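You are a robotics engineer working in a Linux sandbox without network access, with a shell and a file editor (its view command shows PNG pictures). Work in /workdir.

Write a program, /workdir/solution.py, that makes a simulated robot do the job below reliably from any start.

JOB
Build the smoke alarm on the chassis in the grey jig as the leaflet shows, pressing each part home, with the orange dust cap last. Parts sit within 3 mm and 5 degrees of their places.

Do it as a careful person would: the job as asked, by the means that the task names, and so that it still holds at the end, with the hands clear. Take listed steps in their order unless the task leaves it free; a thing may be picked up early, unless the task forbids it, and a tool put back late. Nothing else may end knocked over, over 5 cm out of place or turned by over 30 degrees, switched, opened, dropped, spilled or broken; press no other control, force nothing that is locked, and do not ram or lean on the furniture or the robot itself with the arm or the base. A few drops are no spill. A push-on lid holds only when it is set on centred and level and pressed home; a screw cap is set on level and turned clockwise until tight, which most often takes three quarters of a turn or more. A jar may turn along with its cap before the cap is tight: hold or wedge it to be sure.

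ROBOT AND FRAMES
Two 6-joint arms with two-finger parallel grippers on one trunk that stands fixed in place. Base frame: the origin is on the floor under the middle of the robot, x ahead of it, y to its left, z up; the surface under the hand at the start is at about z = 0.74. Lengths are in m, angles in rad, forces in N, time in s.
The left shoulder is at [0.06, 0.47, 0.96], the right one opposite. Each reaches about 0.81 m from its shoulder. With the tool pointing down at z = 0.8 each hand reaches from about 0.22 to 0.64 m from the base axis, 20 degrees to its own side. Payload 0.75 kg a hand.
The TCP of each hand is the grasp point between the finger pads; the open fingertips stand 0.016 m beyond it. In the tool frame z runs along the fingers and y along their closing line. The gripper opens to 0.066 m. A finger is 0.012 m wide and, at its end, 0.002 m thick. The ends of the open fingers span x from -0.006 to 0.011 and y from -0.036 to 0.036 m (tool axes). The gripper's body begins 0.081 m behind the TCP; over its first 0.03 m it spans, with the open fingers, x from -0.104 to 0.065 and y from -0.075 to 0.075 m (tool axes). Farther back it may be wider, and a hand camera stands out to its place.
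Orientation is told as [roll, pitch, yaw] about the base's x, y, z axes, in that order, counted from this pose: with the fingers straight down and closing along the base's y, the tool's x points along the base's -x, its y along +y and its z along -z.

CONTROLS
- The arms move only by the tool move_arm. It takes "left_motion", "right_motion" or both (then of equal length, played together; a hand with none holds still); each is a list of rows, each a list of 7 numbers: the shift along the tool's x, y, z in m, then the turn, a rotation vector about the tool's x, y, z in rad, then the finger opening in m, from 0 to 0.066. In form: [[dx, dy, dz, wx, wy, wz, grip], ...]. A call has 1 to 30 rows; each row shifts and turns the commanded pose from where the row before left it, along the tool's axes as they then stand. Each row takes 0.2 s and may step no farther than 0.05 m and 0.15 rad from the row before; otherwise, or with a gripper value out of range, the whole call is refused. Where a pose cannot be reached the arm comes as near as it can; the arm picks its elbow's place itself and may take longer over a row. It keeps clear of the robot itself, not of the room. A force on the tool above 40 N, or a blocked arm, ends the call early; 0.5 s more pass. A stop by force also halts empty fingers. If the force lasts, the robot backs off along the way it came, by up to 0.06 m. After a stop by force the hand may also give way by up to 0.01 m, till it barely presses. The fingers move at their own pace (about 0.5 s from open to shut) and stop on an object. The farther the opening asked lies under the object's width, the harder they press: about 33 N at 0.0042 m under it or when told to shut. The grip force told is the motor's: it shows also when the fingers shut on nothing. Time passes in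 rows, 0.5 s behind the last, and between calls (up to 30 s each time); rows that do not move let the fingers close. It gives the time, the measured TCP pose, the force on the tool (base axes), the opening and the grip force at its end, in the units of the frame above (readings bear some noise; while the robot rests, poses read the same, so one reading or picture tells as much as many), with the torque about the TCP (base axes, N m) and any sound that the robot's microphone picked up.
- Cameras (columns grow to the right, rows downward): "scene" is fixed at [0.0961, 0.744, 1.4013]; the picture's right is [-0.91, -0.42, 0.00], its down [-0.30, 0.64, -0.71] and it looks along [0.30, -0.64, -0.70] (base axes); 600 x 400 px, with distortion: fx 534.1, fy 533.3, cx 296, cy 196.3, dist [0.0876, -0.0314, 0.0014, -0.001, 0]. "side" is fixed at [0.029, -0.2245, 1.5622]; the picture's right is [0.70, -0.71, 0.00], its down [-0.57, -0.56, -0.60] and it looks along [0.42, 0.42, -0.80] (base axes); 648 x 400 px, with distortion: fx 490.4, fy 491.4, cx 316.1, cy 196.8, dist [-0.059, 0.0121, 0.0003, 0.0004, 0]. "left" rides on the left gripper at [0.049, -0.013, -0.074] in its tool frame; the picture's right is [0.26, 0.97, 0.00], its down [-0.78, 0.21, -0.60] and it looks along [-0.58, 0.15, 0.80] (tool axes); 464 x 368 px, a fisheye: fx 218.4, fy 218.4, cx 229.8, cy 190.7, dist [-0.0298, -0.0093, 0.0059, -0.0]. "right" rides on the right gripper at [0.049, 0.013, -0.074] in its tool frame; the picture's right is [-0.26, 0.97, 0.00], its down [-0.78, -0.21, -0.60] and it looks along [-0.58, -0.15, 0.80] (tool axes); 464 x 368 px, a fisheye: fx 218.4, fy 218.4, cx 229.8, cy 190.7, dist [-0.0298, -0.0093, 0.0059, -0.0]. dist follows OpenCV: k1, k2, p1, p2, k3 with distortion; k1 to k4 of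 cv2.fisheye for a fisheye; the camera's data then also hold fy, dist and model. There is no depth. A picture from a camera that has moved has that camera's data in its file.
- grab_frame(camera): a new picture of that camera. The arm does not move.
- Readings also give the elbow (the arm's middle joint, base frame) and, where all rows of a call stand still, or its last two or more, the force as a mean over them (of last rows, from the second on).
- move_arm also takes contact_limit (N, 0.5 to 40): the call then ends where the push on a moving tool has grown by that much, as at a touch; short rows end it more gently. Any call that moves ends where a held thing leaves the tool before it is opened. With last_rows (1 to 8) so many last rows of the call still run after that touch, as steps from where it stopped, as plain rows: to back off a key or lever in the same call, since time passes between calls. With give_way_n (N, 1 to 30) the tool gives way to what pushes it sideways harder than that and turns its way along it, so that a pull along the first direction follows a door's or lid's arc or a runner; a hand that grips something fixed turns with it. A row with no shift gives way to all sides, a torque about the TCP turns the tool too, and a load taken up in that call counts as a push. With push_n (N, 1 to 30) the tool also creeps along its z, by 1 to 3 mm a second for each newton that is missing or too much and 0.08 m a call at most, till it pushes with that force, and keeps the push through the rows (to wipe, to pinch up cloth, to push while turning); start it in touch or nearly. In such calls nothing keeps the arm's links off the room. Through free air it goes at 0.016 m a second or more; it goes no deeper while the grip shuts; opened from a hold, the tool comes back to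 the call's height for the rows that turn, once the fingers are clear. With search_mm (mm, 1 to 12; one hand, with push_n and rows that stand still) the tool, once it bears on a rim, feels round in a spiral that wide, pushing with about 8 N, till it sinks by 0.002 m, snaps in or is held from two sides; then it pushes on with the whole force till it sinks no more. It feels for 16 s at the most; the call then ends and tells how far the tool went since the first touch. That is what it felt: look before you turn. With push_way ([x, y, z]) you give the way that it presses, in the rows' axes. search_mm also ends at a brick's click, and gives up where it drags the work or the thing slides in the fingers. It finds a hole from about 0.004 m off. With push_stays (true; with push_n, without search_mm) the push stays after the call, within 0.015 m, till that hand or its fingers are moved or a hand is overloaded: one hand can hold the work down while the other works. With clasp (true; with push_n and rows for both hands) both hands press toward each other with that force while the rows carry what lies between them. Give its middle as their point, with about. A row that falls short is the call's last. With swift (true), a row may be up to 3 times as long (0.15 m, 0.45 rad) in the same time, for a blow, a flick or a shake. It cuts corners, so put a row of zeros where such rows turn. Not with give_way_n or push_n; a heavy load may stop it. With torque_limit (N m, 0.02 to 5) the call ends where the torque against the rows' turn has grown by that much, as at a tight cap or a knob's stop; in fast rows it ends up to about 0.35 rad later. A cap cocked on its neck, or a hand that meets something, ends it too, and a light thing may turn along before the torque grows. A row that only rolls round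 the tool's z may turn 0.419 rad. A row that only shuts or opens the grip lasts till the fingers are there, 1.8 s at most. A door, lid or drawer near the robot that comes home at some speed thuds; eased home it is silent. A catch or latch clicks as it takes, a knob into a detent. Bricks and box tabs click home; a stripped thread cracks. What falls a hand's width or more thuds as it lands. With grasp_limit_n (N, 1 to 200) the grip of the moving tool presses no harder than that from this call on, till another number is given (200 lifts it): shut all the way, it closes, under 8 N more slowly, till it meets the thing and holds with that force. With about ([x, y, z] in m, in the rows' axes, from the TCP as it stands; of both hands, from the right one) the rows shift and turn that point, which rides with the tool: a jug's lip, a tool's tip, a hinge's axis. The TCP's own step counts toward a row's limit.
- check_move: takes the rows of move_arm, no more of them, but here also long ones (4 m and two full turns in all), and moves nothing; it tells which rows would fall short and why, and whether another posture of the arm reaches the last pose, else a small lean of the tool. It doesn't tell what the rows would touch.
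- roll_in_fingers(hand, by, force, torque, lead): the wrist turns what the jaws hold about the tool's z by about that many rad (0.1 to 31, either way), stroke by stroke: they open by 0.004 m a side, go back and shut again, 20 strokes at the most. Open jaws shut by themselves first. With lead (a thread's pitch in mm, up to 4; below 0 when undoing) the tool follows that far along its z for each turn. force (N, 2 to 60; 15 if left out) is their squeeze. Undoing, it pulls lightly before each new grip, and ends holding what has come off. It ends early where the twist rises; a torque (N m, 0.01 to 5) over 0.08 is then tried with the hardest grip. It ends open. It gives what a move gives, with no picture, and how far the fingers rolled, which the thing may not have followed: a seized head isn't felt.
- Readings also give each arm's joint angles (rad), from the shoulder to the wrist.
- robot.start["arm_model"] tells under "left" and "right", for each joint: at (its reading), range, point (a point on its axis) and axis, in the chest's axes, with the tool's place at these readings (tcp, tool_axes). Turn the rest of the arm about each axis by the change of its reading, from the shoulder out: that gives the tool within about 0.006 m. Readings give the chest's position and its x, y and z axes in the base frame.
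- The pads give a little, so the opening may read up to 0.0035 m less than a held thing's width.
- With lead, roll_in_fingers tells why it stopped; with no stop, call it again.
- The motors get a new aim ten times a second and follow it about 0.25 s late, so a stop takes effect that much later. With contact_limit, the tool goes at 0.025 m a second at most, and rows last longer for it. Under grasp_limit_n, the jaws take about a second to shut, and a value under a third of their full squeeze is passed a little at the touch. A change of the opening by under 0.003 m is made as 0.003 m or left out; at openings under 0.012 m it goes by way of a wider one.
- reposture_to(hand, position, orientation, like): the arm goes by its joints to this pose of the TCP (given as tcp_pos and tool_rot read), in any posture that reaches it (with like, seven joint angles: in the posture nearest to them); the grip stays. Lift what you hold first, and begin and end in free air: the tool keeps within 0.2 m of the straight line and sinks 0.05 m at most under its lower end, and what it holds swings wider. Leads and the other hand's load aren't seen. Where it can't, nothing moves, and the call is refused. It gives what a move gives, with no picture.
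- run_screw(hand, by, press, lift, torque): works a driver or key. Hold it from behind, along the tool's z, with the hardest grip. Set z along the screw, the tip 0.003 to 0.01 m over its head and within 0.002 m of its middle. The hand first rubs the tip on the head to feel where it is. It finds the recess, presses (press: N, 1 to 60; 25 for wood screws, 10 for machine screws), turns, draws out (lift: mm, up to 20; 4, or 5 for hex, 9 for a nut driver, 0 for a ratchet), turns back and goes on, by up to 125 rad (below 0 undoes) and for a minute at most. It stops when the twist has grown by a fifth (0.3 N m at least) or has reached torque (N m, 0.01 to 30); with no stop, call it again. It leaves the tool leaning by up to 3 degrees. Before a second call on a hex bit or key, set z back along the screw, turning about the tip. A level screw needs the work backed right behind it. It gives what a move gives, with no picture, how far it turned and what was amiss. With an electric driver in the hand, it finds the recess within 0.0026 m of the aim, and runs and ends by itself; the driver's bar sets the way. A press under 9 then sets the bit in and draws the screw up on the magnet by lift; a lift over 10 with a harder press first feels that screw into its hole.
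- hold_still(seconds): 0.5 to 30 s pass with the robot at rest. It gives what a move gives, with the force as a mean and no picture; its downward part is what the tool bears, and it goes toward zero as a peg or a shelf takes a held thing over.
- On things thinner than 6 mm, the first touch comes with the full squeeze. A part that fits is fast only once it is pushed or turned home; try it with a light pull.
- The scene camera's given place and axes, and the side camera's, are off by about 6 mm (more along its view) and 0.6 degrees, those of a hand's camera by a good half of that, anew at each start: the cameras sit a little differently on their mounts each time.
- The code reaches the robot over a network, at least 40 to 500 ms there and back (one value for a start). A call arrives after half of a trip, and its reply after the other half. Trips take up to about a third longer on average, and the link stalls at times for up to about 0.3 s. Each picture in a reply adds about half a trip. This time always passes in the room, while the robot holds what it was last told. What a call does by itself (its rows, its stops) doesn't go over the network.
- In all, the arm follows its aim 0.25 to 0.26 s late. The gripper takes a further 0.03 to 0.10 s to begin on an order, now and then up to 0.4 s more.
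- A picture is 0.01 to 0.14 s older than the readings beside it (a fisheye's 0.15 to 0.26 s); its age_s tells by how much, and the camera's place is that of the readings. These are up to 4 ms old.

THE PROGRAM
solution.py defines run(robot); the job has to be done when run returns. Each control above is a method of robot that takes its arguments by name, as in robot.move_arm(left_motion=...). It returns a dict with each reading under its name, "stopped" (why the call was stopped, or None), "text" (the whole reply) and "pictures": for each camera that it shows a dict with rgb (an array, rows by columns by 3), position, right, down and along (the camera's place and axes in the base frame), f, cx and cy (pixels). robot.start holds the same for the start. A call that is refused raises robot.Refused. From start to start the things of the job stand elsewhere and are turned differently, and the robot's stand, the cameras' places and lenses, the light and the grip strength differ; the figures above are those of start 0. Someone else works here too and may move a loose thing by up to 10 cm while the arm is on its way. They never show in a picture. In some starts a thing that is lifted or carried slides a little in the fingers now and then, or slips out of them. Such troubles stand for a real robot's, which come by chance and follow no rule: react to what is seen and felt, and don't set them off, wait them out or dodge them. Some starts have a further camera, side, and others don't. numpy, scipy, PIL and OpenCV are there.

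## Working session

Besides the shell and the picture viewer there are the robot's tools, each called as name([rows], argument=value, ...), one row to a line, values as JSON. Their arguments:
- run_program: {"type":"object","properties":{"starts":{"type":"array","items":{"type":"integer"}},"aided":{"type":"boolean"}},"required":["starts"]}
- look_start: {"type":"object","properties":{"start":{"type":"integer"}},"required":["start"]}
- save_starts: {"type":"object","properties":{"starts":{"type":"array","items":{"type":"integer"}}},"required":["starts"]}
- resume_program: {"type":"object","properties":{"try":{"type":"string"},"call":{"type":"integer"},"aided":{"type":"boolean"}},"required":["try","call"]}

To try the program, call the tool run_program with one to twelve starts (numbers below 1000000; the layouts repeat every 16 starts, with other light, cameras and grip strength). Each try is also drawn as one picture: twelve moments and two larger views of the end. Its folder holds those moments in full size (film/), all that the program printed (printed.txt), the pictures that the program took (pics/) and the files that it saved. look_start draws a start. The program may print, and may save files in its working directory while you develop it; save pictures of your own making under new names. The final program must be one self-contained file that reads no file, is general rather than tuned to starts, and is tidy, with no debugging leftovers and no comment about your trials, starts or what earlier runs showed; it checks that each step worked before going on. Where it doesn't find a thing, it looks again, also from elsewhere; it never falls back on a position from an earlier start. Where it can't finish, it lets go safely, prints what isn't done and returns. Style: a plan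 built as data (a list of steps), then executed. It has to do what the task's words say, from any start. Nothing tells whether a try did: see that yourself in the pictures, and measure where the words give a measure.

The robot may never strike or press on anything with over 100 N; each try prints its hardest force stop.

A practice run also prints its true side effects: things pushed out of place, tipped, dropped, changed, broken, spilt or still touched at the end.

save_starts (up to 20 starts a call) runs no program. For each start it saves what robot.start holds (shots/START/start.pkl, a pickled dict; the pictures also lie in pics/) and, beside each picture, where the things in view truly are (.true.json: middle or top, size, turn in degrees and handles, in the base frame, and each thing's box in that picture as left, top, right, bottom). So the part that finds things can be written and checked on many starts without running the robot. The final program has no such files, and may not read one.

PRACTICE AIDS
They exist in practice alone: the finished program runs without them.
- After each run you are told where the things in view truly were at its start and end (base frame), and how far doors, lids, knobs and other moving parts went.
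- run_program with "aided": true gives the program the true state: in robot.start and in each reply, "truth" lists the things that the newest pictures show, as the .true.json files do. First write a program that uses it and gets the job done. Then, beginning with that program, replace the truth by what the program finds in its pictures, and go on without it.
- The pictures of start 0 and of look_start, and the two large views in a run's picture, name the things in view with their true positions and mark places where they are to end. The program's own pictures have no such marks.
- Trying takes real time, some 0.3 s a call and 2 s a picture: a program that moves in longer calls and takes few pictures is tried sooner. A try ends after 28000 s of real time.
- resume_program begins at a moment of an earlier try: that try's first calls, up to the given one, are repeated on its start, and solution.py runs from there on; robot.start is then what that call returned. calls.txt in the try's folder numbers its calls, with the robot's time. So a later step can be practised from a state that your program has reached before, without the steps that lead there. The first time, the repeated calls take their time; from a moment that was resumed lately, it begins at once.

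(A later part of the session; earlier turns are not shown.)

```bash
cd /workdir && cat src/e_hand.py src/f_planner.py
```

```text
from d_world import *  # dev

# ---------------------------------------------------------------- arms

TIPS = frame(p=(0.0025, 0, 0.016))
STIFFNESS = np.array([43.0, 265, 227, 10, 37, 10])
FINE_JOINTS = [0, 1, 3, 4, 5]
ARM_DOUBT = np.r_[[0.04] * 6, [0.002, 0.002, 0.002, 0.004, 0.004, 0.004], [0.006] * 3, [0.003] * 3, [0.004] * 3]
PLAY = slice(6, 12)


class Setback(Exception):
    """Something did not go as planned; the step is taken up again."""


def lead(q, heading):
    """How far the command has to lie from the joints to outweigh gravity, and friction along the heading."""
    elbow = UPPER_ARM @ ry(q[1])[0]
    hand = 0.8 * FOREARM * np.sin(q[1] + q[2]) + 0.06
    sag = np.array([0, 0.005 + 0.0275 * (elbow + hand), 0.03 * hand, 0, 0, 0])
    return (np.array([4.0, 0, 0, 2.5, 2, 4]) * 1e-3 + 0.7 * sag) * heading - sag


class Hand:
    """One arm with its gripper and camera. Its frame lies between the fingertips.

    The errors are those of the joints' zeros, the joints' play, the base's place and the camera's mount.
    """

    def __init__(self, robot, belief, side):
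        self.robot, self.belief, self.side = robot, belief, side
        self.errors = np.zeros(len(ARM_DOUBT))
        belief.join(self, np.diag(ARM_DOUBT ** 2))
        self.grip, self.held, self.pinch, self.snapped = OPEN, None, None, False
        self.stopped = None
        self.read(robot.start)
        self.command = self.joints + lead(self.joints, 0)
        self.mount, self.looks = inv(forward(side, self.joints)) @ View(robot.start["pictures"][side]).stated, 1
        self.fingers = Thing(belief, Kind("fingers", finger_solids(OPEN)))
        self.fingers.put(inv(self.mount) @ TIPS, spread(3 * MM, 0.4), self)
        self.last_seen_at = self.joints

    def read(self, reply):
        R = Rotation.from_euler("xyz", reply[self.side + "_tool_rot"]).as_matrix() @ DOWN
        self.joints = inverse(self.side, frame(R, reply[self.side + "_tcp_pos"]))[0]
        self.gap = reply[self.side + "_finger_gap"]
        self.snapped |= any(sound in str(reply.get("heard")) for sound in ("snap", "click"))
        self.force = np.array(reply[self.side + "_ft_force"])  # dev

    def correct(self, change):
        self.errors = self.errors + change

    def lens_on_tool(self, errors):
        return self.mount @ frame(expm(errors[18:]), errors[15:18])

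    def camera(self, joints=None, errors=None):
        joints = self.joints if joints is None else joints
        errors = self.errors if errors is None else errors
        return shifted(forward(self.side, joints + errors[:6] + errors[PLAY]) @ self.lens_on_tool(errors), errors[12:15])

    def pose(self, joints=None):
        return self.camera(joints) @ self.fingers.pose

    def solve(self, T):
        """The joint readings at which the hand is at T, and the reach that this takes."""
        tool = shifted(T @ inv(self.lens_on_tool(self.errors) @ self.fingers.pose), -self.errors[12:15])
        joints, reach = inverse(self.side, tool, 0.599)
        return joints - self.errors[:6] - self.errors[PLAY], reach

    def strain(self, T):
        """A cost for the posture at T: infinite out of reach, and high near the limits."""
        q, reach = self.solve(T)
        q = np.moveaxis(q, -1, 0)
        ahead = T[..., 0, 3] - (WRIST_TO_TCP + TIPS[2, 3]) * T[..., 0, 2]
        allowed = ((reach < 0.594) & (reach > 0.24) & (q[1] < 1.15) & (np.abs(q[3]) < 2.0) & (q[4] > 0.2)
                   & (q[4] < 2.1) & (np.abs(q[5]) < 2.9) & (ahead > 0.22))
        cost = (np.maximum(reach - 0.565, 0) / 0.025) ** 2 + (np.maximum(0.33 - reach, 0) / 0.06) ** 2
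        cost += (np.maximum(0.5 - q[4], 0) / 0.25) ** 2 + 0.05 * q[5] ** 2 + 0.2 * q[3] ** 2
        return np.where(allowed, cost, np.inf)

    def look(self):
        picture = self.robot.grab_frame(camera=self.side)["pictures"][self.side]
        self.looks += 1
        mount, pivot = inv(forward(self.side, self.joints)) @ View(picture).stated, self.mount[:3, 3]
        self.mount = moved(self.mount, step_to(mount, self.mount, pivot) / self.looks, pivot)
        view = View(picture, self)
        kept = 0.85 * np.exp(-np.abs(view.joints - self.last_seen_at).sum() / 0.7)
        play = np.arange(self.slot.start, self.slot.stop)[PLAY]
        self.errors[PLAY] *= kept
        self.belief.covariance[play] *= kept
        self.belief.covariance[:, play] *= kept
        self.belief.covariance[play, play] += (1 - kept ** 2) * ARM_DOUBT[PLAY] ** 2
        self.joints = self.last_seen_at = view.joints
        self.fingers.solids = view.fingers
        trace_view(view)  # dev
        return view

    def follow(self, path, still=1, free=True):
        """Plays a path of joint readings. In free air, what a joint is left short of is learnt."""
        commands, at, heading = [self.command], self.joints, np.zeros(6)
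        for q in path:
            moving = np.abs(q - at) > 6e-4
            heading, at = np.where(moving, np.sign(q - at), heading), np.where(moving, q, at)
            commands.append(np.where(moving, q + lead(q, heading), commands[-1]))
        before = self.joints
        ran = self.play(commands[1:] + commands[-1:] * still)
        if free and ran:
            share = 1.0 if norm(at - before) > 0.15 else 0.6
            self.command = self.command + share * np.abs(heading) * (self.joints - at)
        trace_move(self, before, path, commands, heading, not ran, free)  # dev
        if free and not ran:
            raise Setback(self.stopped or "a pose was out of reach")

    def play(self, commands, **options):
        """Sends joint commands as rows; tells whether they all ran."""
        rows = []
        for a, b in zip([self.command] + commands, commands):
            for pieces in itertools.count(1):
                poses = [forward(self.side, q) for q in np.linspace(a, b, pieces + 1)]
                steps = [inv(A) @ B for A, B in zip(poses, poses[1:])]
                steps = np.array([np.r_[step[:3, 3], logm(step[:3, :3])] for step in steps])
                if norm(steps[:, :3]).max() < 0.049 and norm(steps[:, 3:]).max() < 0.148:
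                    break
            rows += [[*map(float, step), self.grip] for step in steps]
        for first in range(0, len(rows), 30):
            reply = self.robot.move_arm(**{self.side + "_motion": rows[first:first + 30]}, **options)
            self.read(reply)
            trace_reply(reply)  # dev
            self.stopped = reply["stopped"]
            if reply["stopped"] or "out of reach" in reply["text"]:
                self.command = self.joints + (0 if reply["stopped"] else lead(self.joints, 0))
                return False
        self.command = commands[-1]
        return True

    def line(self, start, goal, stride):
        """Joint readings that take the tips along a straight line while the wrist turns evenly."""
        a, b = self.pose(start), goal
        end = self.solve(goal)[0]
        count = int(max(norm(b[:3, 3] - a[:3, 3]) / stride, norm(end - start) / 0.135)) + 1
        path = []
        for share in np.arange(1, count + 1) / count:
            q = start + share * (end - start)
            on_line = frame(self.pose(q)[:3, :3], a[:3, 3] + share * (b[:3, 3] - a[:3, 3]))
            bent, reach = self.solve(on_line)
            path.append(bent if 0.25 < reach < 0.598 and np.abs(bent - q).max() < 0.4 else q)
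        return path

    def go(self, *poses, stride=0.035, **options):
        path = [self.joints]
        for T in poses:
            path += self.line(path[-1], T, stride)
        if norm(self.pose(path[-2])[:3, 3] - poses[-1][:3, 3]) > 0.008 or norm(path[-1] - path[-2]) > 0.04:
            path[-1:] = [path[-2] + share * (path[-1] - path[-2]) for share in (0.65, 0.92, 1)]
        self.follow(path[1:], **options)

    def solve_nearby(self, goal, point):
        """Joint readings that put a point of the hand's frame where it is at the goal, at the price of some tilt.

        The elbow stays as it is, since it jumps when it turns back.
        """
        q, weights = self.joints.copy(), np.diag([1, 1, 1, 0.01, 0.01, 0.05])
        for _ in range(2):
            pivot = apply(self.pose(q), point)
            J = jacobian(self.pose, q, pivot)[:, FINE_JOINTS]
            q[FINE_JOINTS] += np.linalg.lstsq(weights @ J, weights @ step_to(goal, self.pose(q), pivot), rcond=None)[0]
        return q

    def nudge(self, goal, point=(0, 0, 0), free=True):
        rows = int(norm(apply(goal, point) - apply(self.pose(), point)) / (2.5 * MM)) + 1
        self.follow(np.linspace(self.joints, self.solve_nearby(goal, point), rows + 1)[1:], 2, free)

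    def steer(self, goal, point=(0, 0, 0), free=True):
        """Nudges the hand to the goal if that tilts it little, and else moves the whole arm."""
        if norm(goal[:3, 3] - self.pose()[:3, 3]) < 0.025:
            if angle_between(self.pose(self.solve_nearby(goal, point))[:3, 2], goal[:3, 2]) < 1.4 * DEG:
                return self.nudge(goal, point, free)
        self.go(goal, stride=0.006, still=2, free=free)

    def arrive(self, goal, tolerance):
        for _ in range(3):
            if norm(self.pose()[:3, 3] - goal[:3, 3]) > tolerance:
                self.steer(goal)

    def press(self, force, point=(0, 0, 0)):
        """Pushes down at a point of the hand's frame by commanding the soft joints past it, and eases off."""
        strain = -force * jacobian(self.pose, self.joints, apply(self.pose(), point))[2] / STIFFNESS
        end = self.joints + lead(self.joints, np.tanh(strain / 0.01)) + strain
        self.play(list(np.linspace(self.command, end, 9)[1:]) + [end] * 2)
        trace("press", force, self.force)  # dev
        rest = self.joints + lead(self.joints, 0)
        self.play(list(np.linspace(self.command, rest, 4)[1:]))

    def set_grip(self, opening, **options):
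        self.grip = float(np.clip(opening, 0, OPEN))
        self.play([self.command] * 2, **options)

    def grips(self):
        return max(self.pinch.width - 4.5 * MM, 1.2 * MM) < self.gap < self.pinch.width + 2.5 * MM

    def check_grip(self):
        if not self.grips():
            raise Setback(f"the {self.held.name} has left the fingers")

    def in_camera(self, covariance):
        axes = np.kron(np.eye(2), self.fingers.pose[:3, :3])
        return axes @ covariance @ axes.T

    def take(self, part):
        """Notes the part as held: the pads have squared it and pushed it to their middle."""
        pose, closing = inv(self.pose()) @ part.pose, np.eye(3)[1]
        across = pose[:3, self.pinch.axis]
        if part.kind.round and self.pinch.axis != 2:
            across = closing - pose[:3, 2] * pose[1, 2]
        pinched = apply(pose, self.pinch.point)
        pose = moved(pose, np.r_[0, -pinched[1], 0, logm(swing(across * np.sign(across[1]), closing))], pinched)
        part.put(self.fingers.pose @ pose, self.in_camera(spread([MM, 0.4 * MM, MM], [1.5, 3, 1.5])), self)
        self.held = part

    def let_go(self, covariance):
        part, self.held = self.held, None
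        part.put(part.world_pose(), covariance)

    def in_hand(self):
        return inv(self.fingers.pose) @ self.held.pose

    def pose_for(self, target):
        """Where the hand has to be for what it holds to be at the target."""
        return target @ inv(self.in_hand())
from e_hand import *  # dev

# ---------------------------------------------------------------- room for the hands, and grasps

AREA = np.array([[0.1, -0.7], [1.0, 0.7]])


def finger_cloud(opening):
    """Points on the outside of the fingers, in the hand's frame."""
    sections = [(0, -5, 5, 2), (-7, -7.5, 6.5, 4.2), (-15, -10.2, 8.2, 6.6), (-25, -13.7, 10.3, 9.8),
                (-38, -18.2, 13, 13.8), (-54, -24, 16.4, 18.8), (-70, -29.7, 24.7, 24)]
    return np.array([(x, side * (opening / MM / 2 - 0.096 * z + out), z) for z, x0, x1, thick in sections
                     for x in (x0, (x0 + x1) / 2, x1) for out in (0, thick) for side in (-1, 1)]) * MM


BODY_CLOUD = np.array(
    [(x, y, z) for z in (-97, -127) for x in (-106, -65, -22, 20, 62) for y in (-75, -37, 0, 37, 75)]
    + [(x, y, -82) for x in (35, 60) for y in (-25, 25)]
    + [(x, y, z) for z in (-170, -215, -250) for x in (-40, 40) for y in (-40, 40)]) * MM


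class Relief:
    """The height of what stands on the table, millimetre by millimetre."""

    def __init__(self, ground, things):
        self.fine = ground.copy()
        for thing in things:
            for solid in thing.kind.solids:
                points = apply(thing.pose, solid.points)
                cells = np.round((points[:, 1::-1] - AREA[0, ::-1]) / MM).astype(np.int32)
                x, y, width, height = cv2.boundingRect(cells)
                patch = self.fine[max(y, 0):y + height, max(x, 0):x + width]
                mask = np.zeros(patch.shape, np.float32)
                if mask.size:
                    cv2.fillConvexPoly(mask, cv2.convexHull(cells) - (max(x, 0), max(y, 0)), points[:, 2].max())
                    np.maximum(patch, mask, out=patch)
        self.grown = {}

    def height(self, points, margin):
        """The greatest height within the margin, in mm, of each point."""
        if margin not in self.grown:
            kernel = disc(margin) if margin < 8 else np.ones((2 * margin + 1,) * 2, np.uint8)
            self.grown[margin] = cv2.dilate(self.fine, kernel)
        cells = np.clip(((points[..., :2] - AREA[0]) / MM + 0.5).astype(int), 0, np.array(self.fine.shape) - 1)
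        return self.grown[margin][cells[..., 0], cells[..., 1]]

    def clearance(self, poses, cloud, margin):
        """How far the cloud stays above everything, for each pose."""
        points = cloud @ np.swapaxes(poses[..., :3, :3], -1, -2) + poses[..., None, :3, 3]
        return (points[..., 2] - self.height(points, margin)).min(-1)


def bare_table():
    return np.full(np.round((AREA[1] - AREA[0]) / MM).astype(int), TABLE, np.float32)


def lean_of(poses):
    return np.arccos(np.clip(-poses[..., 2, 2], -1, 1))


def posture_cost(hand, poses, relief, opening):
    """What it costs to have the hand at each pose; infinite where it cannot be."""
    cost = np.full(poses.shape[:-2], np.inf)
    steep = lean_of(poses) < 58 * DEG
    cost[steep] = hand.strain(poses[steep])
    able = np.isfinite(cost)
    poses, fingers = poses[able], finger_cloud(opening)
    room = np.where(relief.clearance(poses, BODY_CLOUD, 22) < 4 * MM, np.inf, 0)
    for margin, least, penalty in ((1, 0.4 * MM, 60), (3, 0.4 * MM, 2), (6, 0.4 * MM, 0.7), (1, 2 * MM, 0.5)):
        room += penalty * (relief.clearance(poses, fingers, margin) < least)
    room[(fingers @ poses[:, 2, :3].T + poses[:, 2, 3]).min(0) < TABLE + 0.4 * MM] = np.inf
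    sight = np.arccos(-poses[:, 2, :3] @ [-0.5, 0, 0.866])
    cost[able] += room + (lean_of(poses) / (30 * DEG)) ** 2 + (np.maximum(sight - 45 * DEG, 0) / (30 * DEG)) ** 2
    return cost


def fitting_cost(hand, poses, relief, pinch):
    """The same at a seat, where the hand opens little and has to press nearly straight down."""
    return 2 * posture_cost(hand, poses, relief, pinch.width + RELEASE) + np.maximum(lean_of(poses) / DEG - 23, 0)


RELEASE = 8 * MM
REGRASP = 7.0


class Grasps:
    """The hand poses of one pinch in the part's frame. Those of one column are all one to a round part."""

    def __init__(self, kind, pinch):
        self.kind, self.pinch = kind, pinch
        spins = np.arange(0, 360, 15) if kind is COVER or kind.round and pinch.axis != 2 else np.array([0, 180])
        leans = np.arange(-180, 180, 7.5) if len(kind.rests) > 1 else np.arange(-45, 46, 7.5)
        spin, lean, depth = np.meshgrid(spins * DEG, leans * DEG, (2.5 * MM, 0.0), indexing="ij")
        R = swing(np.eye(3)[1], np.eye(3)[pinch.axis]) @ rz(spin) @ ry(lean) @ DOWN
        shape = (len(spins), -1) if kind.round and pinch.axis != 2 else (1, -1)
        self.poses = frame(R, pinch.point + depth[..., None] * R[..., 2]).reshape(*shape, 4, 4)
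        self.shallow = np.where(depth > 0, 0, 0.5).reshape(shape)

    def taking(self, hands, part_poses, relief):
        """Costs by part pose, hand, row and column."""
        poses = np.array(part_poses)[:, None, None] @ self.poses
        return np.stack([posture_cost(hand, poses, relief, self.pinch.opening) + self.shallow for hand in hands], 1)

    def fitting(self, hands, seat, relief):
        poses = (seat[None] if self.kind.round else self.kind.alike(seat))[:, None, None] @ self.poses
        return np.stack([fitting_cost(hand, poses, relief, self.pinch).min((0, 1)) for hand in hands])


@dataclass
class Transfer:
    """One pick: which hand takes the part how, and where it goes if that is not yet its seat."""
    hand: Hand
    pinch: Pinch
    grasp: np.ndarray
    stop: np.ndarray = None


def plan_transfer(hands, thing, seat, stops, relief, shunned):
    """The first transfer of the cheapest chain that brings the thing to its seat by way of the stops."""
    sets = [Grasps(thing.kind, pinch) for pinch in thing.kind.pinches]
    starts = [grasps.taking(hands, [thing.pose], relief)[0] for grasps in sets]
    for (grasps, start), tried in itertools.product(zip(sets, starts), shunned):
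        likeness = np.einsum("...ij,ij", (thing.pose @ grasps.poses)[..., :3, :3], tried[:3, :3])
        start += 4 * (likeness > 1 + 2 * np.cos(25 * DEG))
    start = np.concatenate([start.min(1) for start in starts], -1)
    onward = np.concatenate([grasps.fitting(hands, seat, relief) for grasps in sets], -1)
    via = np.full(onward.shape, -1)
    if not (start + onward).min() < REGRASP + 3 and len(stops):
        between = np.array([np.concatenate([grasps.taking(hands, [stop], relief)[0].min(1) for grasps in sets], -1)
                            for stop in stops])
        for _ in range(3):
            through = between + (between + onward).min((1, 2))[:, None, None] + REGRASP
            via = np.where(through.min(0) < onward, through.argmin(0), via)
            onward = np.minimum(through.min(0), onward)
    total = start + onward
    if not np.isfinite(total.min()):
        return None
    hand, column = np.unravel_index(total.argmin(), total.shape)
    stop = stops[via[hand, column]] if via[hand, column] >= 0 else None
    trace("plan", thing.name, hands[hand].side, "cost", total.min(), start[hand, column], "via", stop is not None and apply(stop, thing.kind.middle) / MM)  # dev
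    for grasps, start in zip(sets, starts):
        if column < start.shape[2]:
            return Transfer(hands[hand], grasps.pinch, grasps.poses[start[hand, :, column].argmin(), column], stop)
        column -= start.shape[2]
```

```bash
cd /workdir && cat src/g_survey.py src/h_bench.py src/i_scout.py
```

```text
from f_planner import *  # dev

# ---------------------------------------------------------------- the table from above

PITCH = 2 * MM
GRID = np.stack(np.meshgrid(*[np.arange(low + PITCH / 2, high, PITCH) for low, high in AREA.T], TABLE + 8 * MM,
                            indexing="ij"), -1)[:, :, 0]
OVERHEAD = View({"rgb": np.zeros((160, 160, 3)), "f": 1 / PITCH, "cx": 79.5, "cy": 79.5, "position": (0, 0, TABLE + 1),
                 "right": (0, 1, 0), "down": (1, 0, 0), "along": (0, 0, -1)})


def tone(image):
    return np.log(image.astype(np.float32) + 25)


def hues(tones):
    """Tones with their common part, the brightness, played down."""
    return tones - 0.85 * tones.mean(-1, keepdims=True)


def square(side):
    return np.ones((int(side / PITCH) | 1,) * 2, np.uint8)


class Chart:
    """Pictures of the hands' cameras laid flat on the table and joined."""

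    def __init__(self, views):
        self.views, self.weights = views, []
        self.bare = np.zeros(GRID.shape[:2], bool)
        total, summed = np.full(self.bare.shape, 1e-6, np.float32), np.zeros(GRID.shape, np.float32)
        for view in views:
            X = apply(inv(view.camera), GRID)
            pixels = view.lens.project(X).astype(np.float32)
            fingers = Canvas(view, (0, 0, *view.lens.size), 1).draw([(view.fingers, view.hand.fingers.pose)])
            shown = cv2.erode((view.lens.clear & (fingers.face == 0)).astype(np.uint8), disc(5), borderValue=0)
            fade = np.minimum(cv2.distanceTransform(shown, cv2.DIST_L2, 3) / 15, 1)
            layer = cv2.remap(tone(view.rgb), pixels, None, cv2.INTER_LINEAR)
            weight = cv2.remap(fade, pixels, None, cv2.INTER_LINEAR) * (0.3 / norm(X).astype(np.float32)) ** 10
            both = np.minimum(weight, total) > 0.01
            if both.any():
                layer -= np.median(layer[both] - summed[both] / total[both, None], 0)
            summed += layer * weight[..., None]
            total += weight
            self.weights.append(weight)
            self.bare |= cv2.remap(self.plain(view, shown), pixels, None, cv2.INTER_NEAREST) > 0
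        self.seen = total > 1e-3
        self.image = summed / total[..., None]
        self.image[~self.seen] = np.median(self.image[self.seen], 0)

    @staticmethod
    def plain(view, shown):
        """The wide, even stretches of a picture."""
        soft = blur(tone(view.rgb), 1.3)
        slope = norm(np.dstack([cv2.Sobel(soft, -1, 1, 0), cv2.Sobel(soft, -1, 0, 1)])) / 8
        even = (slope < 0.03) & (view.rgb.max(-1) > 50) & (view.rgb.min(-1) < 235)
        even = cv2.erode(even.astype(np.uint8), disc(3)) & shown
        _, labels, stats, _ = cv2.connectedComponentsWithStats(even, connectivity=4)
        return cv2.dilate(even & (stats[:, cv2.CC_STAT_AREA] > 3000)[labels], disc(4))

    def views_of(self, place):
        """The views that show the place, the best first."""
        cell = tuple(np.clip(((place[:2] - AREA[0]) / PITCH).astype(int), 0, np.array(self.bare.shape) - 1))
        order = np.argsort([-weight[cell] for weight in self.weights])
        return [self.views[i] for i in order if self.weights[i][cell] > 1e-3]

    def resemblance(self, kind, poses, sigma):
        """How much each cell looks like the kind from above, pose by pose."""
        half = int(kind.radius / PITCH + 2 * sigma + 2)
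        window = (80 - half, 80 - half, 80 + half, 80 + half)
        disk = cv2.circle(np.zeros((2 * half,) * 2, np.float32), (half, half), half, 1, -1)
        picture = cv2.copyMakeBorder(band(hues(self.image), sigma), half, half - 1, half, half - 1, cv2.BORDER_CONSTANT)
        energy = cv2.matchTemplate((picture * picture).sum(-1), disk, cv2.TM_CCORR)
        for pose in poses:
            canvas = Canvas(OVERHEAD, window, 2).draw([(kind.solids, inv(OVERHEAD.camera) @ pose)])
            cover = canvas.cover()
            outline = cv2.convexHull(cv2.findNonZero((cover > 0.2).astype(np.uint8)))
            lit = (1 - cover) * (1 - 0.35 * blur(cv2.fillConvexPoly(0 * cover, outline, 1), 2))
            match = 0
            for ground in (WOOD, PINK) if kind.radius < 0.04 else (WOOD,):
                model = canvas.image(canvas.dyed(ground)) + lit[..., None] * np.float32(ground)
                model = band(hues(tone(model)), sigma) * disk[..., None]
                both = 2 * cv2.matchTemplate(picture, model, cv2.TM_CCORR) / (energy + (model * model).sum())
                match = np.maximum(match, both)
            yield match * self.seen

    def candidates(self, kind, odds, count):
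        """The places that look most like the kind, weighted by the odds, with their scores."""
        sigma = max(0.9, kind.radius / PITCH / 14)
        best = odds * functools.reduce(np.maximum, self.resemblance(kind, kind.ways_to_rest(step=60), sigma))
        places = []
        for _ in range(count):
            cell = np.unravel_index(best.argmax(), best.shape)
            places.append((float(best[cell]), GRID[cell]))
            best = best * (norm(GRID - GRID[cell]) > max(kind.radius, 0.016))
        return places

    def fixture(self, kind, odds):
        """The score and pose of a wide, flat thing that looks nearly the same from both ends."""
        yaws, scores = np.arange(0, 180, 10) * DEG, []
        for sigma in (kind.radius / PITCH / 14, 1.0):
            maps = odds * np.array(list(self.resemblance(kind, [kind.resting(STANDING, yaw) for yaw in yaws], sigma)))
            index, *cell = np.unravel_index(maps.argmax(), maps.shape)
            yaw, place = yaws[index], GRID[tuple(cell)]
            yaws = yaw + np.add.outer((0, 180), np.arange(-7, 8)).ravel() * DEG
            odds = norm(GRID - place) < 0.02
            scores.append(maps.max())
        return scores[0], kind.resting(STANDING, yaw, place)


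def footprints(things, margin):
    covered = Relief(bare_table(), things).fine[::2, ::2] > TABLE
    return cv2.dilate(covered.astype(np.uint8), disc(margin / PITCH)) > 0


def unknown_heights(explained):
    """Unknown things are taken as 6 cm high and, if they are wide, as rising away from the robot like the leaflet."""
    on_table = np.logical_or.accumulate(explained & (GRID[..., 0] > 0.2))
    unknown = cv2.morphologyEx((on_table & ~explained).astype(np.uint8), cv2.MORPH_OPEN, square(0.03))
    wide = cv2.dilate(cv2.morphologyEx(unknown, cv2.MORPH_OPEN, square(0.15)), square(0.008))
    height = np.maximum(0.06 * unknown, np.minimum(1.4 * PITCH * np.cumsum(wide, 0) * wide, 0.27))
    return TABLE + np.kron(height, np.ones((2, 2))).astype(np.float32)
from g_survey import *  # dev

# ---------------------------------------------------------------- the bench, and moving over it


class Bench:
    """What stands where, and the ways of the hands between it all."""

    def __init__(self, robot, kinds):
        self.belief = Belief()
        self.hands = [Hand(robot, self.belief, side) for side in SIDE]
        self.things = {kind: Thing(self.belief, kind) for kind in (CHASSIS, HOLDER, REST, *kinds)}
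        self.base, self.fixtures = self.things[CHASSIS], [self.things[HOLDER], self.things[REST]]
        self.parts = [self.things[kind] for kind in kinds]
        for fixture in self.fixtures:
            fixture.solids = fixture.solids[1:]
        self.ground = bare_table() + 0.07
        self.open_table = self.explained = None
        self.parked = set()

    def standing(self):
        return [thing for thing in self.things.values() if thing.pose is not None and not thing.holder]

    def near(self, point, distance=0.06):
        """The things that may show beside the point in a picture."""
        return ([thing for thing in self.standing() if norm(thing.middle - point) < distance + thing.kind.radius]
                + [hand.held for hand in self.hands if hand.held])

    def relief(self, without=None):
        return Relief(self.ground, [thing for thing in self.standing() if thing is not without])

    def explain(self, things):
        """Strikes the things off the map of what is unknown."""
        self.explained = self.explained | footprints(things, 0.014)
        self.ground = unknown_heights(self.explained)

    def clear_along(self, hand, path, relief, margin):
        poses = np.array([hand.pose(q) for q in path])
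        cloud = finger_cloud(hand.gap)
        if hand.held:
            cloud = np.vstack([cloud, apply(hand.in_hand(), hand.held.kind.points)])
        return min(relief.clearance(poses, cloud, margin).min(), relief.clearance(poses, BODY_CLOUD, 20).min())

    def travel(self, hand, goal):
        """Goes up as far as the way needs, across, and down to the goal."""
        for other in self.hands:
            if other is not hand:
                self.park(other)
        self.parked.discard(hand)
        relief, start = self.relief(), hand.pose()
        for height in np.arange(min(start[2, 3], goal[2, 3]), TABLE + 0.25, 0.01):
            first, second = (raised(T, max(height - T[2, 3], 0)) for T in (start, goal))
            begin = hand.solve(first)[0]
            if self.clear_along(hand, [begin] + hand.line(begin, second, 0.012), relief, 15) > 0.016:
                break
        way = [first] * int(first[2, 3] > start[2, 3] + MM) + [second] * int(second[2, 3] > goal[2, 3] + MM)
        hand.go(*way, goal, still=2)

    def park(self, hand):
        if hand not in self.parked:
            start = hand.pose()
            rest = frame(rz(SIDE[hand.side] * 0.3) @ DOWN, (0.33, -SIDE[hand.side] * 0.40, 0.96))
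            hand.go(raised(start, max(TABLE + 0.11 - start[2, 3], 0.002)), rest, still=0)
            self.parked.add(hand)

    def viewpoint(self, hands, point, distance, unlike=()):
        """The best hand and pose to see the point from, along none of the given lines of sight."""
        spin, lean = np.meshgrid(np.arange(0, 360, 15) * DEG, np.arange(-45, 46, 7.5) * DEG)
        R = (rz(spin) @ ry(lean) @ DOWN).reshape(-1, 3, 3)
        poses = frame(R, point - R @ [0.004 + 0.25 * distance, 0, distance])
        relief, options = self.relief(), []
        room = np.minimum(relief.clearance(poses, finger_cloud(OPEN), 15), relief.clearance(poses, BODY_CLOUD, 25))
        for hand in hands:
            sight = point - (poses @ inv(hand.fingers.pose))[:, :3, 3]
            sight /= norm(sight)[:, None]
            cost = hand.strain(poses) + (np.arccos(-sight[:, 2]) / (35 * DEG)) ** 2 + 0.5 * (lean.ravel() / 0.5) ** 2
            cost += 0.4 * norm(hand.solve(poses)[0] - hand.joints) + (hand in self.parked)
            cost[room < 0.014] = np.inf
            for line in unlike:
                cost += 6 * np.maximum(1 - np.arccos(np.clip(sight @ line, -1, 1)) / (40 * DEG), 0)
            options.append((cost.min(), hand, poses[cost.argmin()]))
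        cost, hand, pose = min(options, key=lambda option: option[0])
        if np.isfinite(cost):
            return hand, pose
        if distance > 0.3:
            raise Setback("there is no room to look")
        return self.viewpoint(hands, point, distance + 0.025, unlike)

    def look_at(self, point, distance, hands=None, unlike=()):
        hand, pose = self.viewpoint(hands or self.hands, point, distance, unlike)
        hand.grip = OPEN
        self.travel(hand, pose)
        return hand.look()
from h_bench import *  # dev

# ---------------------------------------------------------------- finding things

SWEEP = [(0.32, 0.36), (0.56, 0.36), (0.56, 0.12), (0.32, 0.12), (0.32, -0.34), (0.56, -0.34), (0.56, -0.11), (0.32, -0.11)]


class Scout(Bench):
    def sweep(self, points, distance):
        """Pictures from above the points, each taken by the hand of its side."""
        views = []
        for x, y in points:
            with contextlib.suppress(Setback):
                views.append(self.look_at(np.array([x, y, TABLE]), distance, [self.hands[int(y < 0)]]))
        if not views:
            raise Setback("the hands could not look about")
        return views

    def survey(self):
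        """Measures the fingers and the arms' errors, and finds everything on the table."""
        for hand in self.hands:
            self.park(hand)
            for opening in (0.02, 0.04, OPEN):
                hand.set_grip(opening)
                hand.look().observe(hand.fingers, least=0.3)
        views = self.sweep(SWEEP, 0.2)
        chart = Chart(views)
        self.ground = unknown_heights(chart.bare)
        self.explained = chart.bare
        if not any(self.find_chassis(place) for _, place in chart.candidates(CHASSIS, self.ground[::2, ::2] < TABLE + 0.1, 3)):
            raise Setback("the chassis was not found")
        for hand in sorted(self.hands, key=lambda hand: hand in self.parked):
            self.calibrate(hand)
        trace_survey(self, views)  # dev
        self.take_stock(Chart(views))

    def find_chassis(self, place):
        self.base.pose = None
        view = self.look_at(place, 0.16)
        fit = view.recognise(self.base, place, [], 0.05)
        if fit.score > 0.55:
            view.adopt(self.base, fit)
            self.base.rest_on([TABLE], np.inf)
            self.explain([self.base])
        return fit.score > 0.55

    def calibrate(self, hand):
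        """Views of the chassis from several sides tell how far the arm is from its readings."""
        lines, good = [], 0
        for distance in (0.15, 0.11, 0.08, 0.11, 0.13, 0.09):
            view = self.look_at(self.base.middle, distance, [hand], lines)
            lines.append(view.sight(self.base.middle))
            good += view.observe(self.base, least=0.55)
            if good == 4:
                return
        raise Setback(f"the {hand.side} hand's camera did not make out the chassis")

    def odds(self):
        """Where a part may lie: about the chassis, and not on what stands tall."""
        far = np.maximum(norm(GRID - self.base.middle) - 0.35, 0)
        return np.exp(-(far / 0.15) ** 2) * (self.ground[::2, ::2] < TABLE + 0.065) * (GRID[..., 0] > 0.19)

    def support(self, kind, place):
        """The height of what a part of that kind would lie on."""
        under = [thing for thing in self.standing() if thing.fitted or thing not in self.parts]
        offsets = np.random.default_rng(0).normal(0, 0.45 * kind.radius, (200, 2))
        return np.percentile(Relief(bare_table(), under).height(place[:2] + offsets, 0), 60)

    def take_stock(self, chart):
        """Gives each thing the place on the chart that fits it best, the large ones first."""
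        self.open_table = self.explained = chart.bare
        self.explain([self.base])
        odds = self.odds()
        for fixture in self.fixtures:
            score, pose = chart.fixture(fixture.kind, odds * ~footprints(self.standing(), 0))
            trace("fixture", fixture.name, score, pose[:2, 3] / MM, np.arctan2(pose[1, 0], pose[0, 0]) / DEG)  # dev
            if score > (0.35 if fixture.kind is HOLDER else 0.48):
                fixture.put(pose, spread(2 * MM, 1))
        for least in (0.3, 0.1):
            for part in sorted((part for part in self.parts if part.pose is None), key=lambda part: -part.kind.radius):
                taken = footprints([thing for thing in self.standing() if thing not in self.fixtures], 0.004)
                found = [(score * fit.score, view, fit)
                         for score, place in chart.candidates(part.kind, odds * ~taken, 3)
                         for view in chart.views_of(place)[:2]
                         for fit in [view.recognise(part, place, self.near(place), 0.012, self.support(part.kind, place))]]
                score, view, fit = max(found, key=lambda option: option[0], default=(0, None, None))
                if score > least:
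                    view.adopt(part, fit)
                    part.rest_on([self.support(part.kind, part.middle)], np.inf)
                    trace("stock", part.name, score, part.middle / MM)  # dev
        self.explain(self.standing())

    def examine(self, part, place):
        """Takes the part's pose about a place, from two sides; tells whether it is there."""
        kind, distance = part.kind, 0.035 + 0.8 * part.kind.radius
        view = self.look_at(place, distance + 0.015)
        others = [thing for thing in self.near(place) if thing.identified or thing not in self.parts
                  or norm(thing.middle - place) > 0.012]
        self.observe_alarm(view, place)
        support = self.support(kind, place)
        fit = view.recognise(part, place, others, 0.025, support)
        if part.identified and part.pose is not None:
            followed = view.match(part, others)
            fit = followed if followed.score > fit.score - 0.05 else fit
        if fit.score < 0.45:
            return False
        place = apply(view.camera @ fit.pose, kind.middle)
        for rival in self.parts:
            if not (part.identified or rival.identified or rival is part) and abs(np.log(rival.kind.radius / kind.radius)) < 0.16:
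                rival_fit = view.recognise(rival, place, others, 0.003, support)
                if rival_fit.score > fit.score + 0.02:
                    part.pose = None if rival.pose is None else kind.resting(kind.rests[0], 0, rival.middle)
                    view.adopt(rival, rival_fit)
                    trace("RIVAL", part.name, fit.score, rival.name, rival_fit.score)  # dev
                    return False
        view.adopt(part, fit)
        view = self.look_at(part.middle, distance, [view.hand], [view.sight(part.middle)])
        self.observe_alarm(view, part.middle)
        if not view.observe(part, others):
            return False
        if support < TABLE + 0.016:
            part.rest_on([TABLE, TABLE + 6 * MM])
        part.identified = True
        self.explain([part])
        trace_truth(self, part)  # dev
        return True

    def observe_alarm(self, view, place):
        """Refines the poses of the chassis and of the large parts on it, if the picture is of that place."""
        if norm(place - self.base.middle) < 0.07:
            covered = self.things[COVER].fitted
            for thing in (self.base, self.things[COVER if covered else BOARD]):
                if thing is self.base or thing.fitted:
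                    view.observe(thing, self.near(self.base.middle, 0.03), least=0.4)

    def find(self, part):
        """Looks for the part where it was, then round that place, then all over the table."""
        last = self.base.middle if part.pose is None else part.middle
        if any(part.pose is not None and self.examine(part, part.middle) for _ in range(2)):
            return
        part.pose = None
        around = last[:2] + 0.06 * np.array([(-1, 0), (0.5, 0.87), (0.5, -0.87)])
        for points, distance in ((around, 0.16), (SWEEP, 0.2), (np.add(SWEEP, (0.04, -0.06)), 0.15)):
            chart = Chart(self.sweep(points, distance))
            others = [thing for thing in self.standing() if thing not in self.fixtures]
            odds = self.odds() * (1 - 0.4 * footprints(others, 0.004))
            for score, place in chart.candidates(part.kind, odds, 3):
                trace("search", part.name, score, place / MM)  # dev
                if score > 0.3 and self.examine(part, place):
                    return
                part.pose = None
        raise Setback(f"the {part.name} was not found")
```

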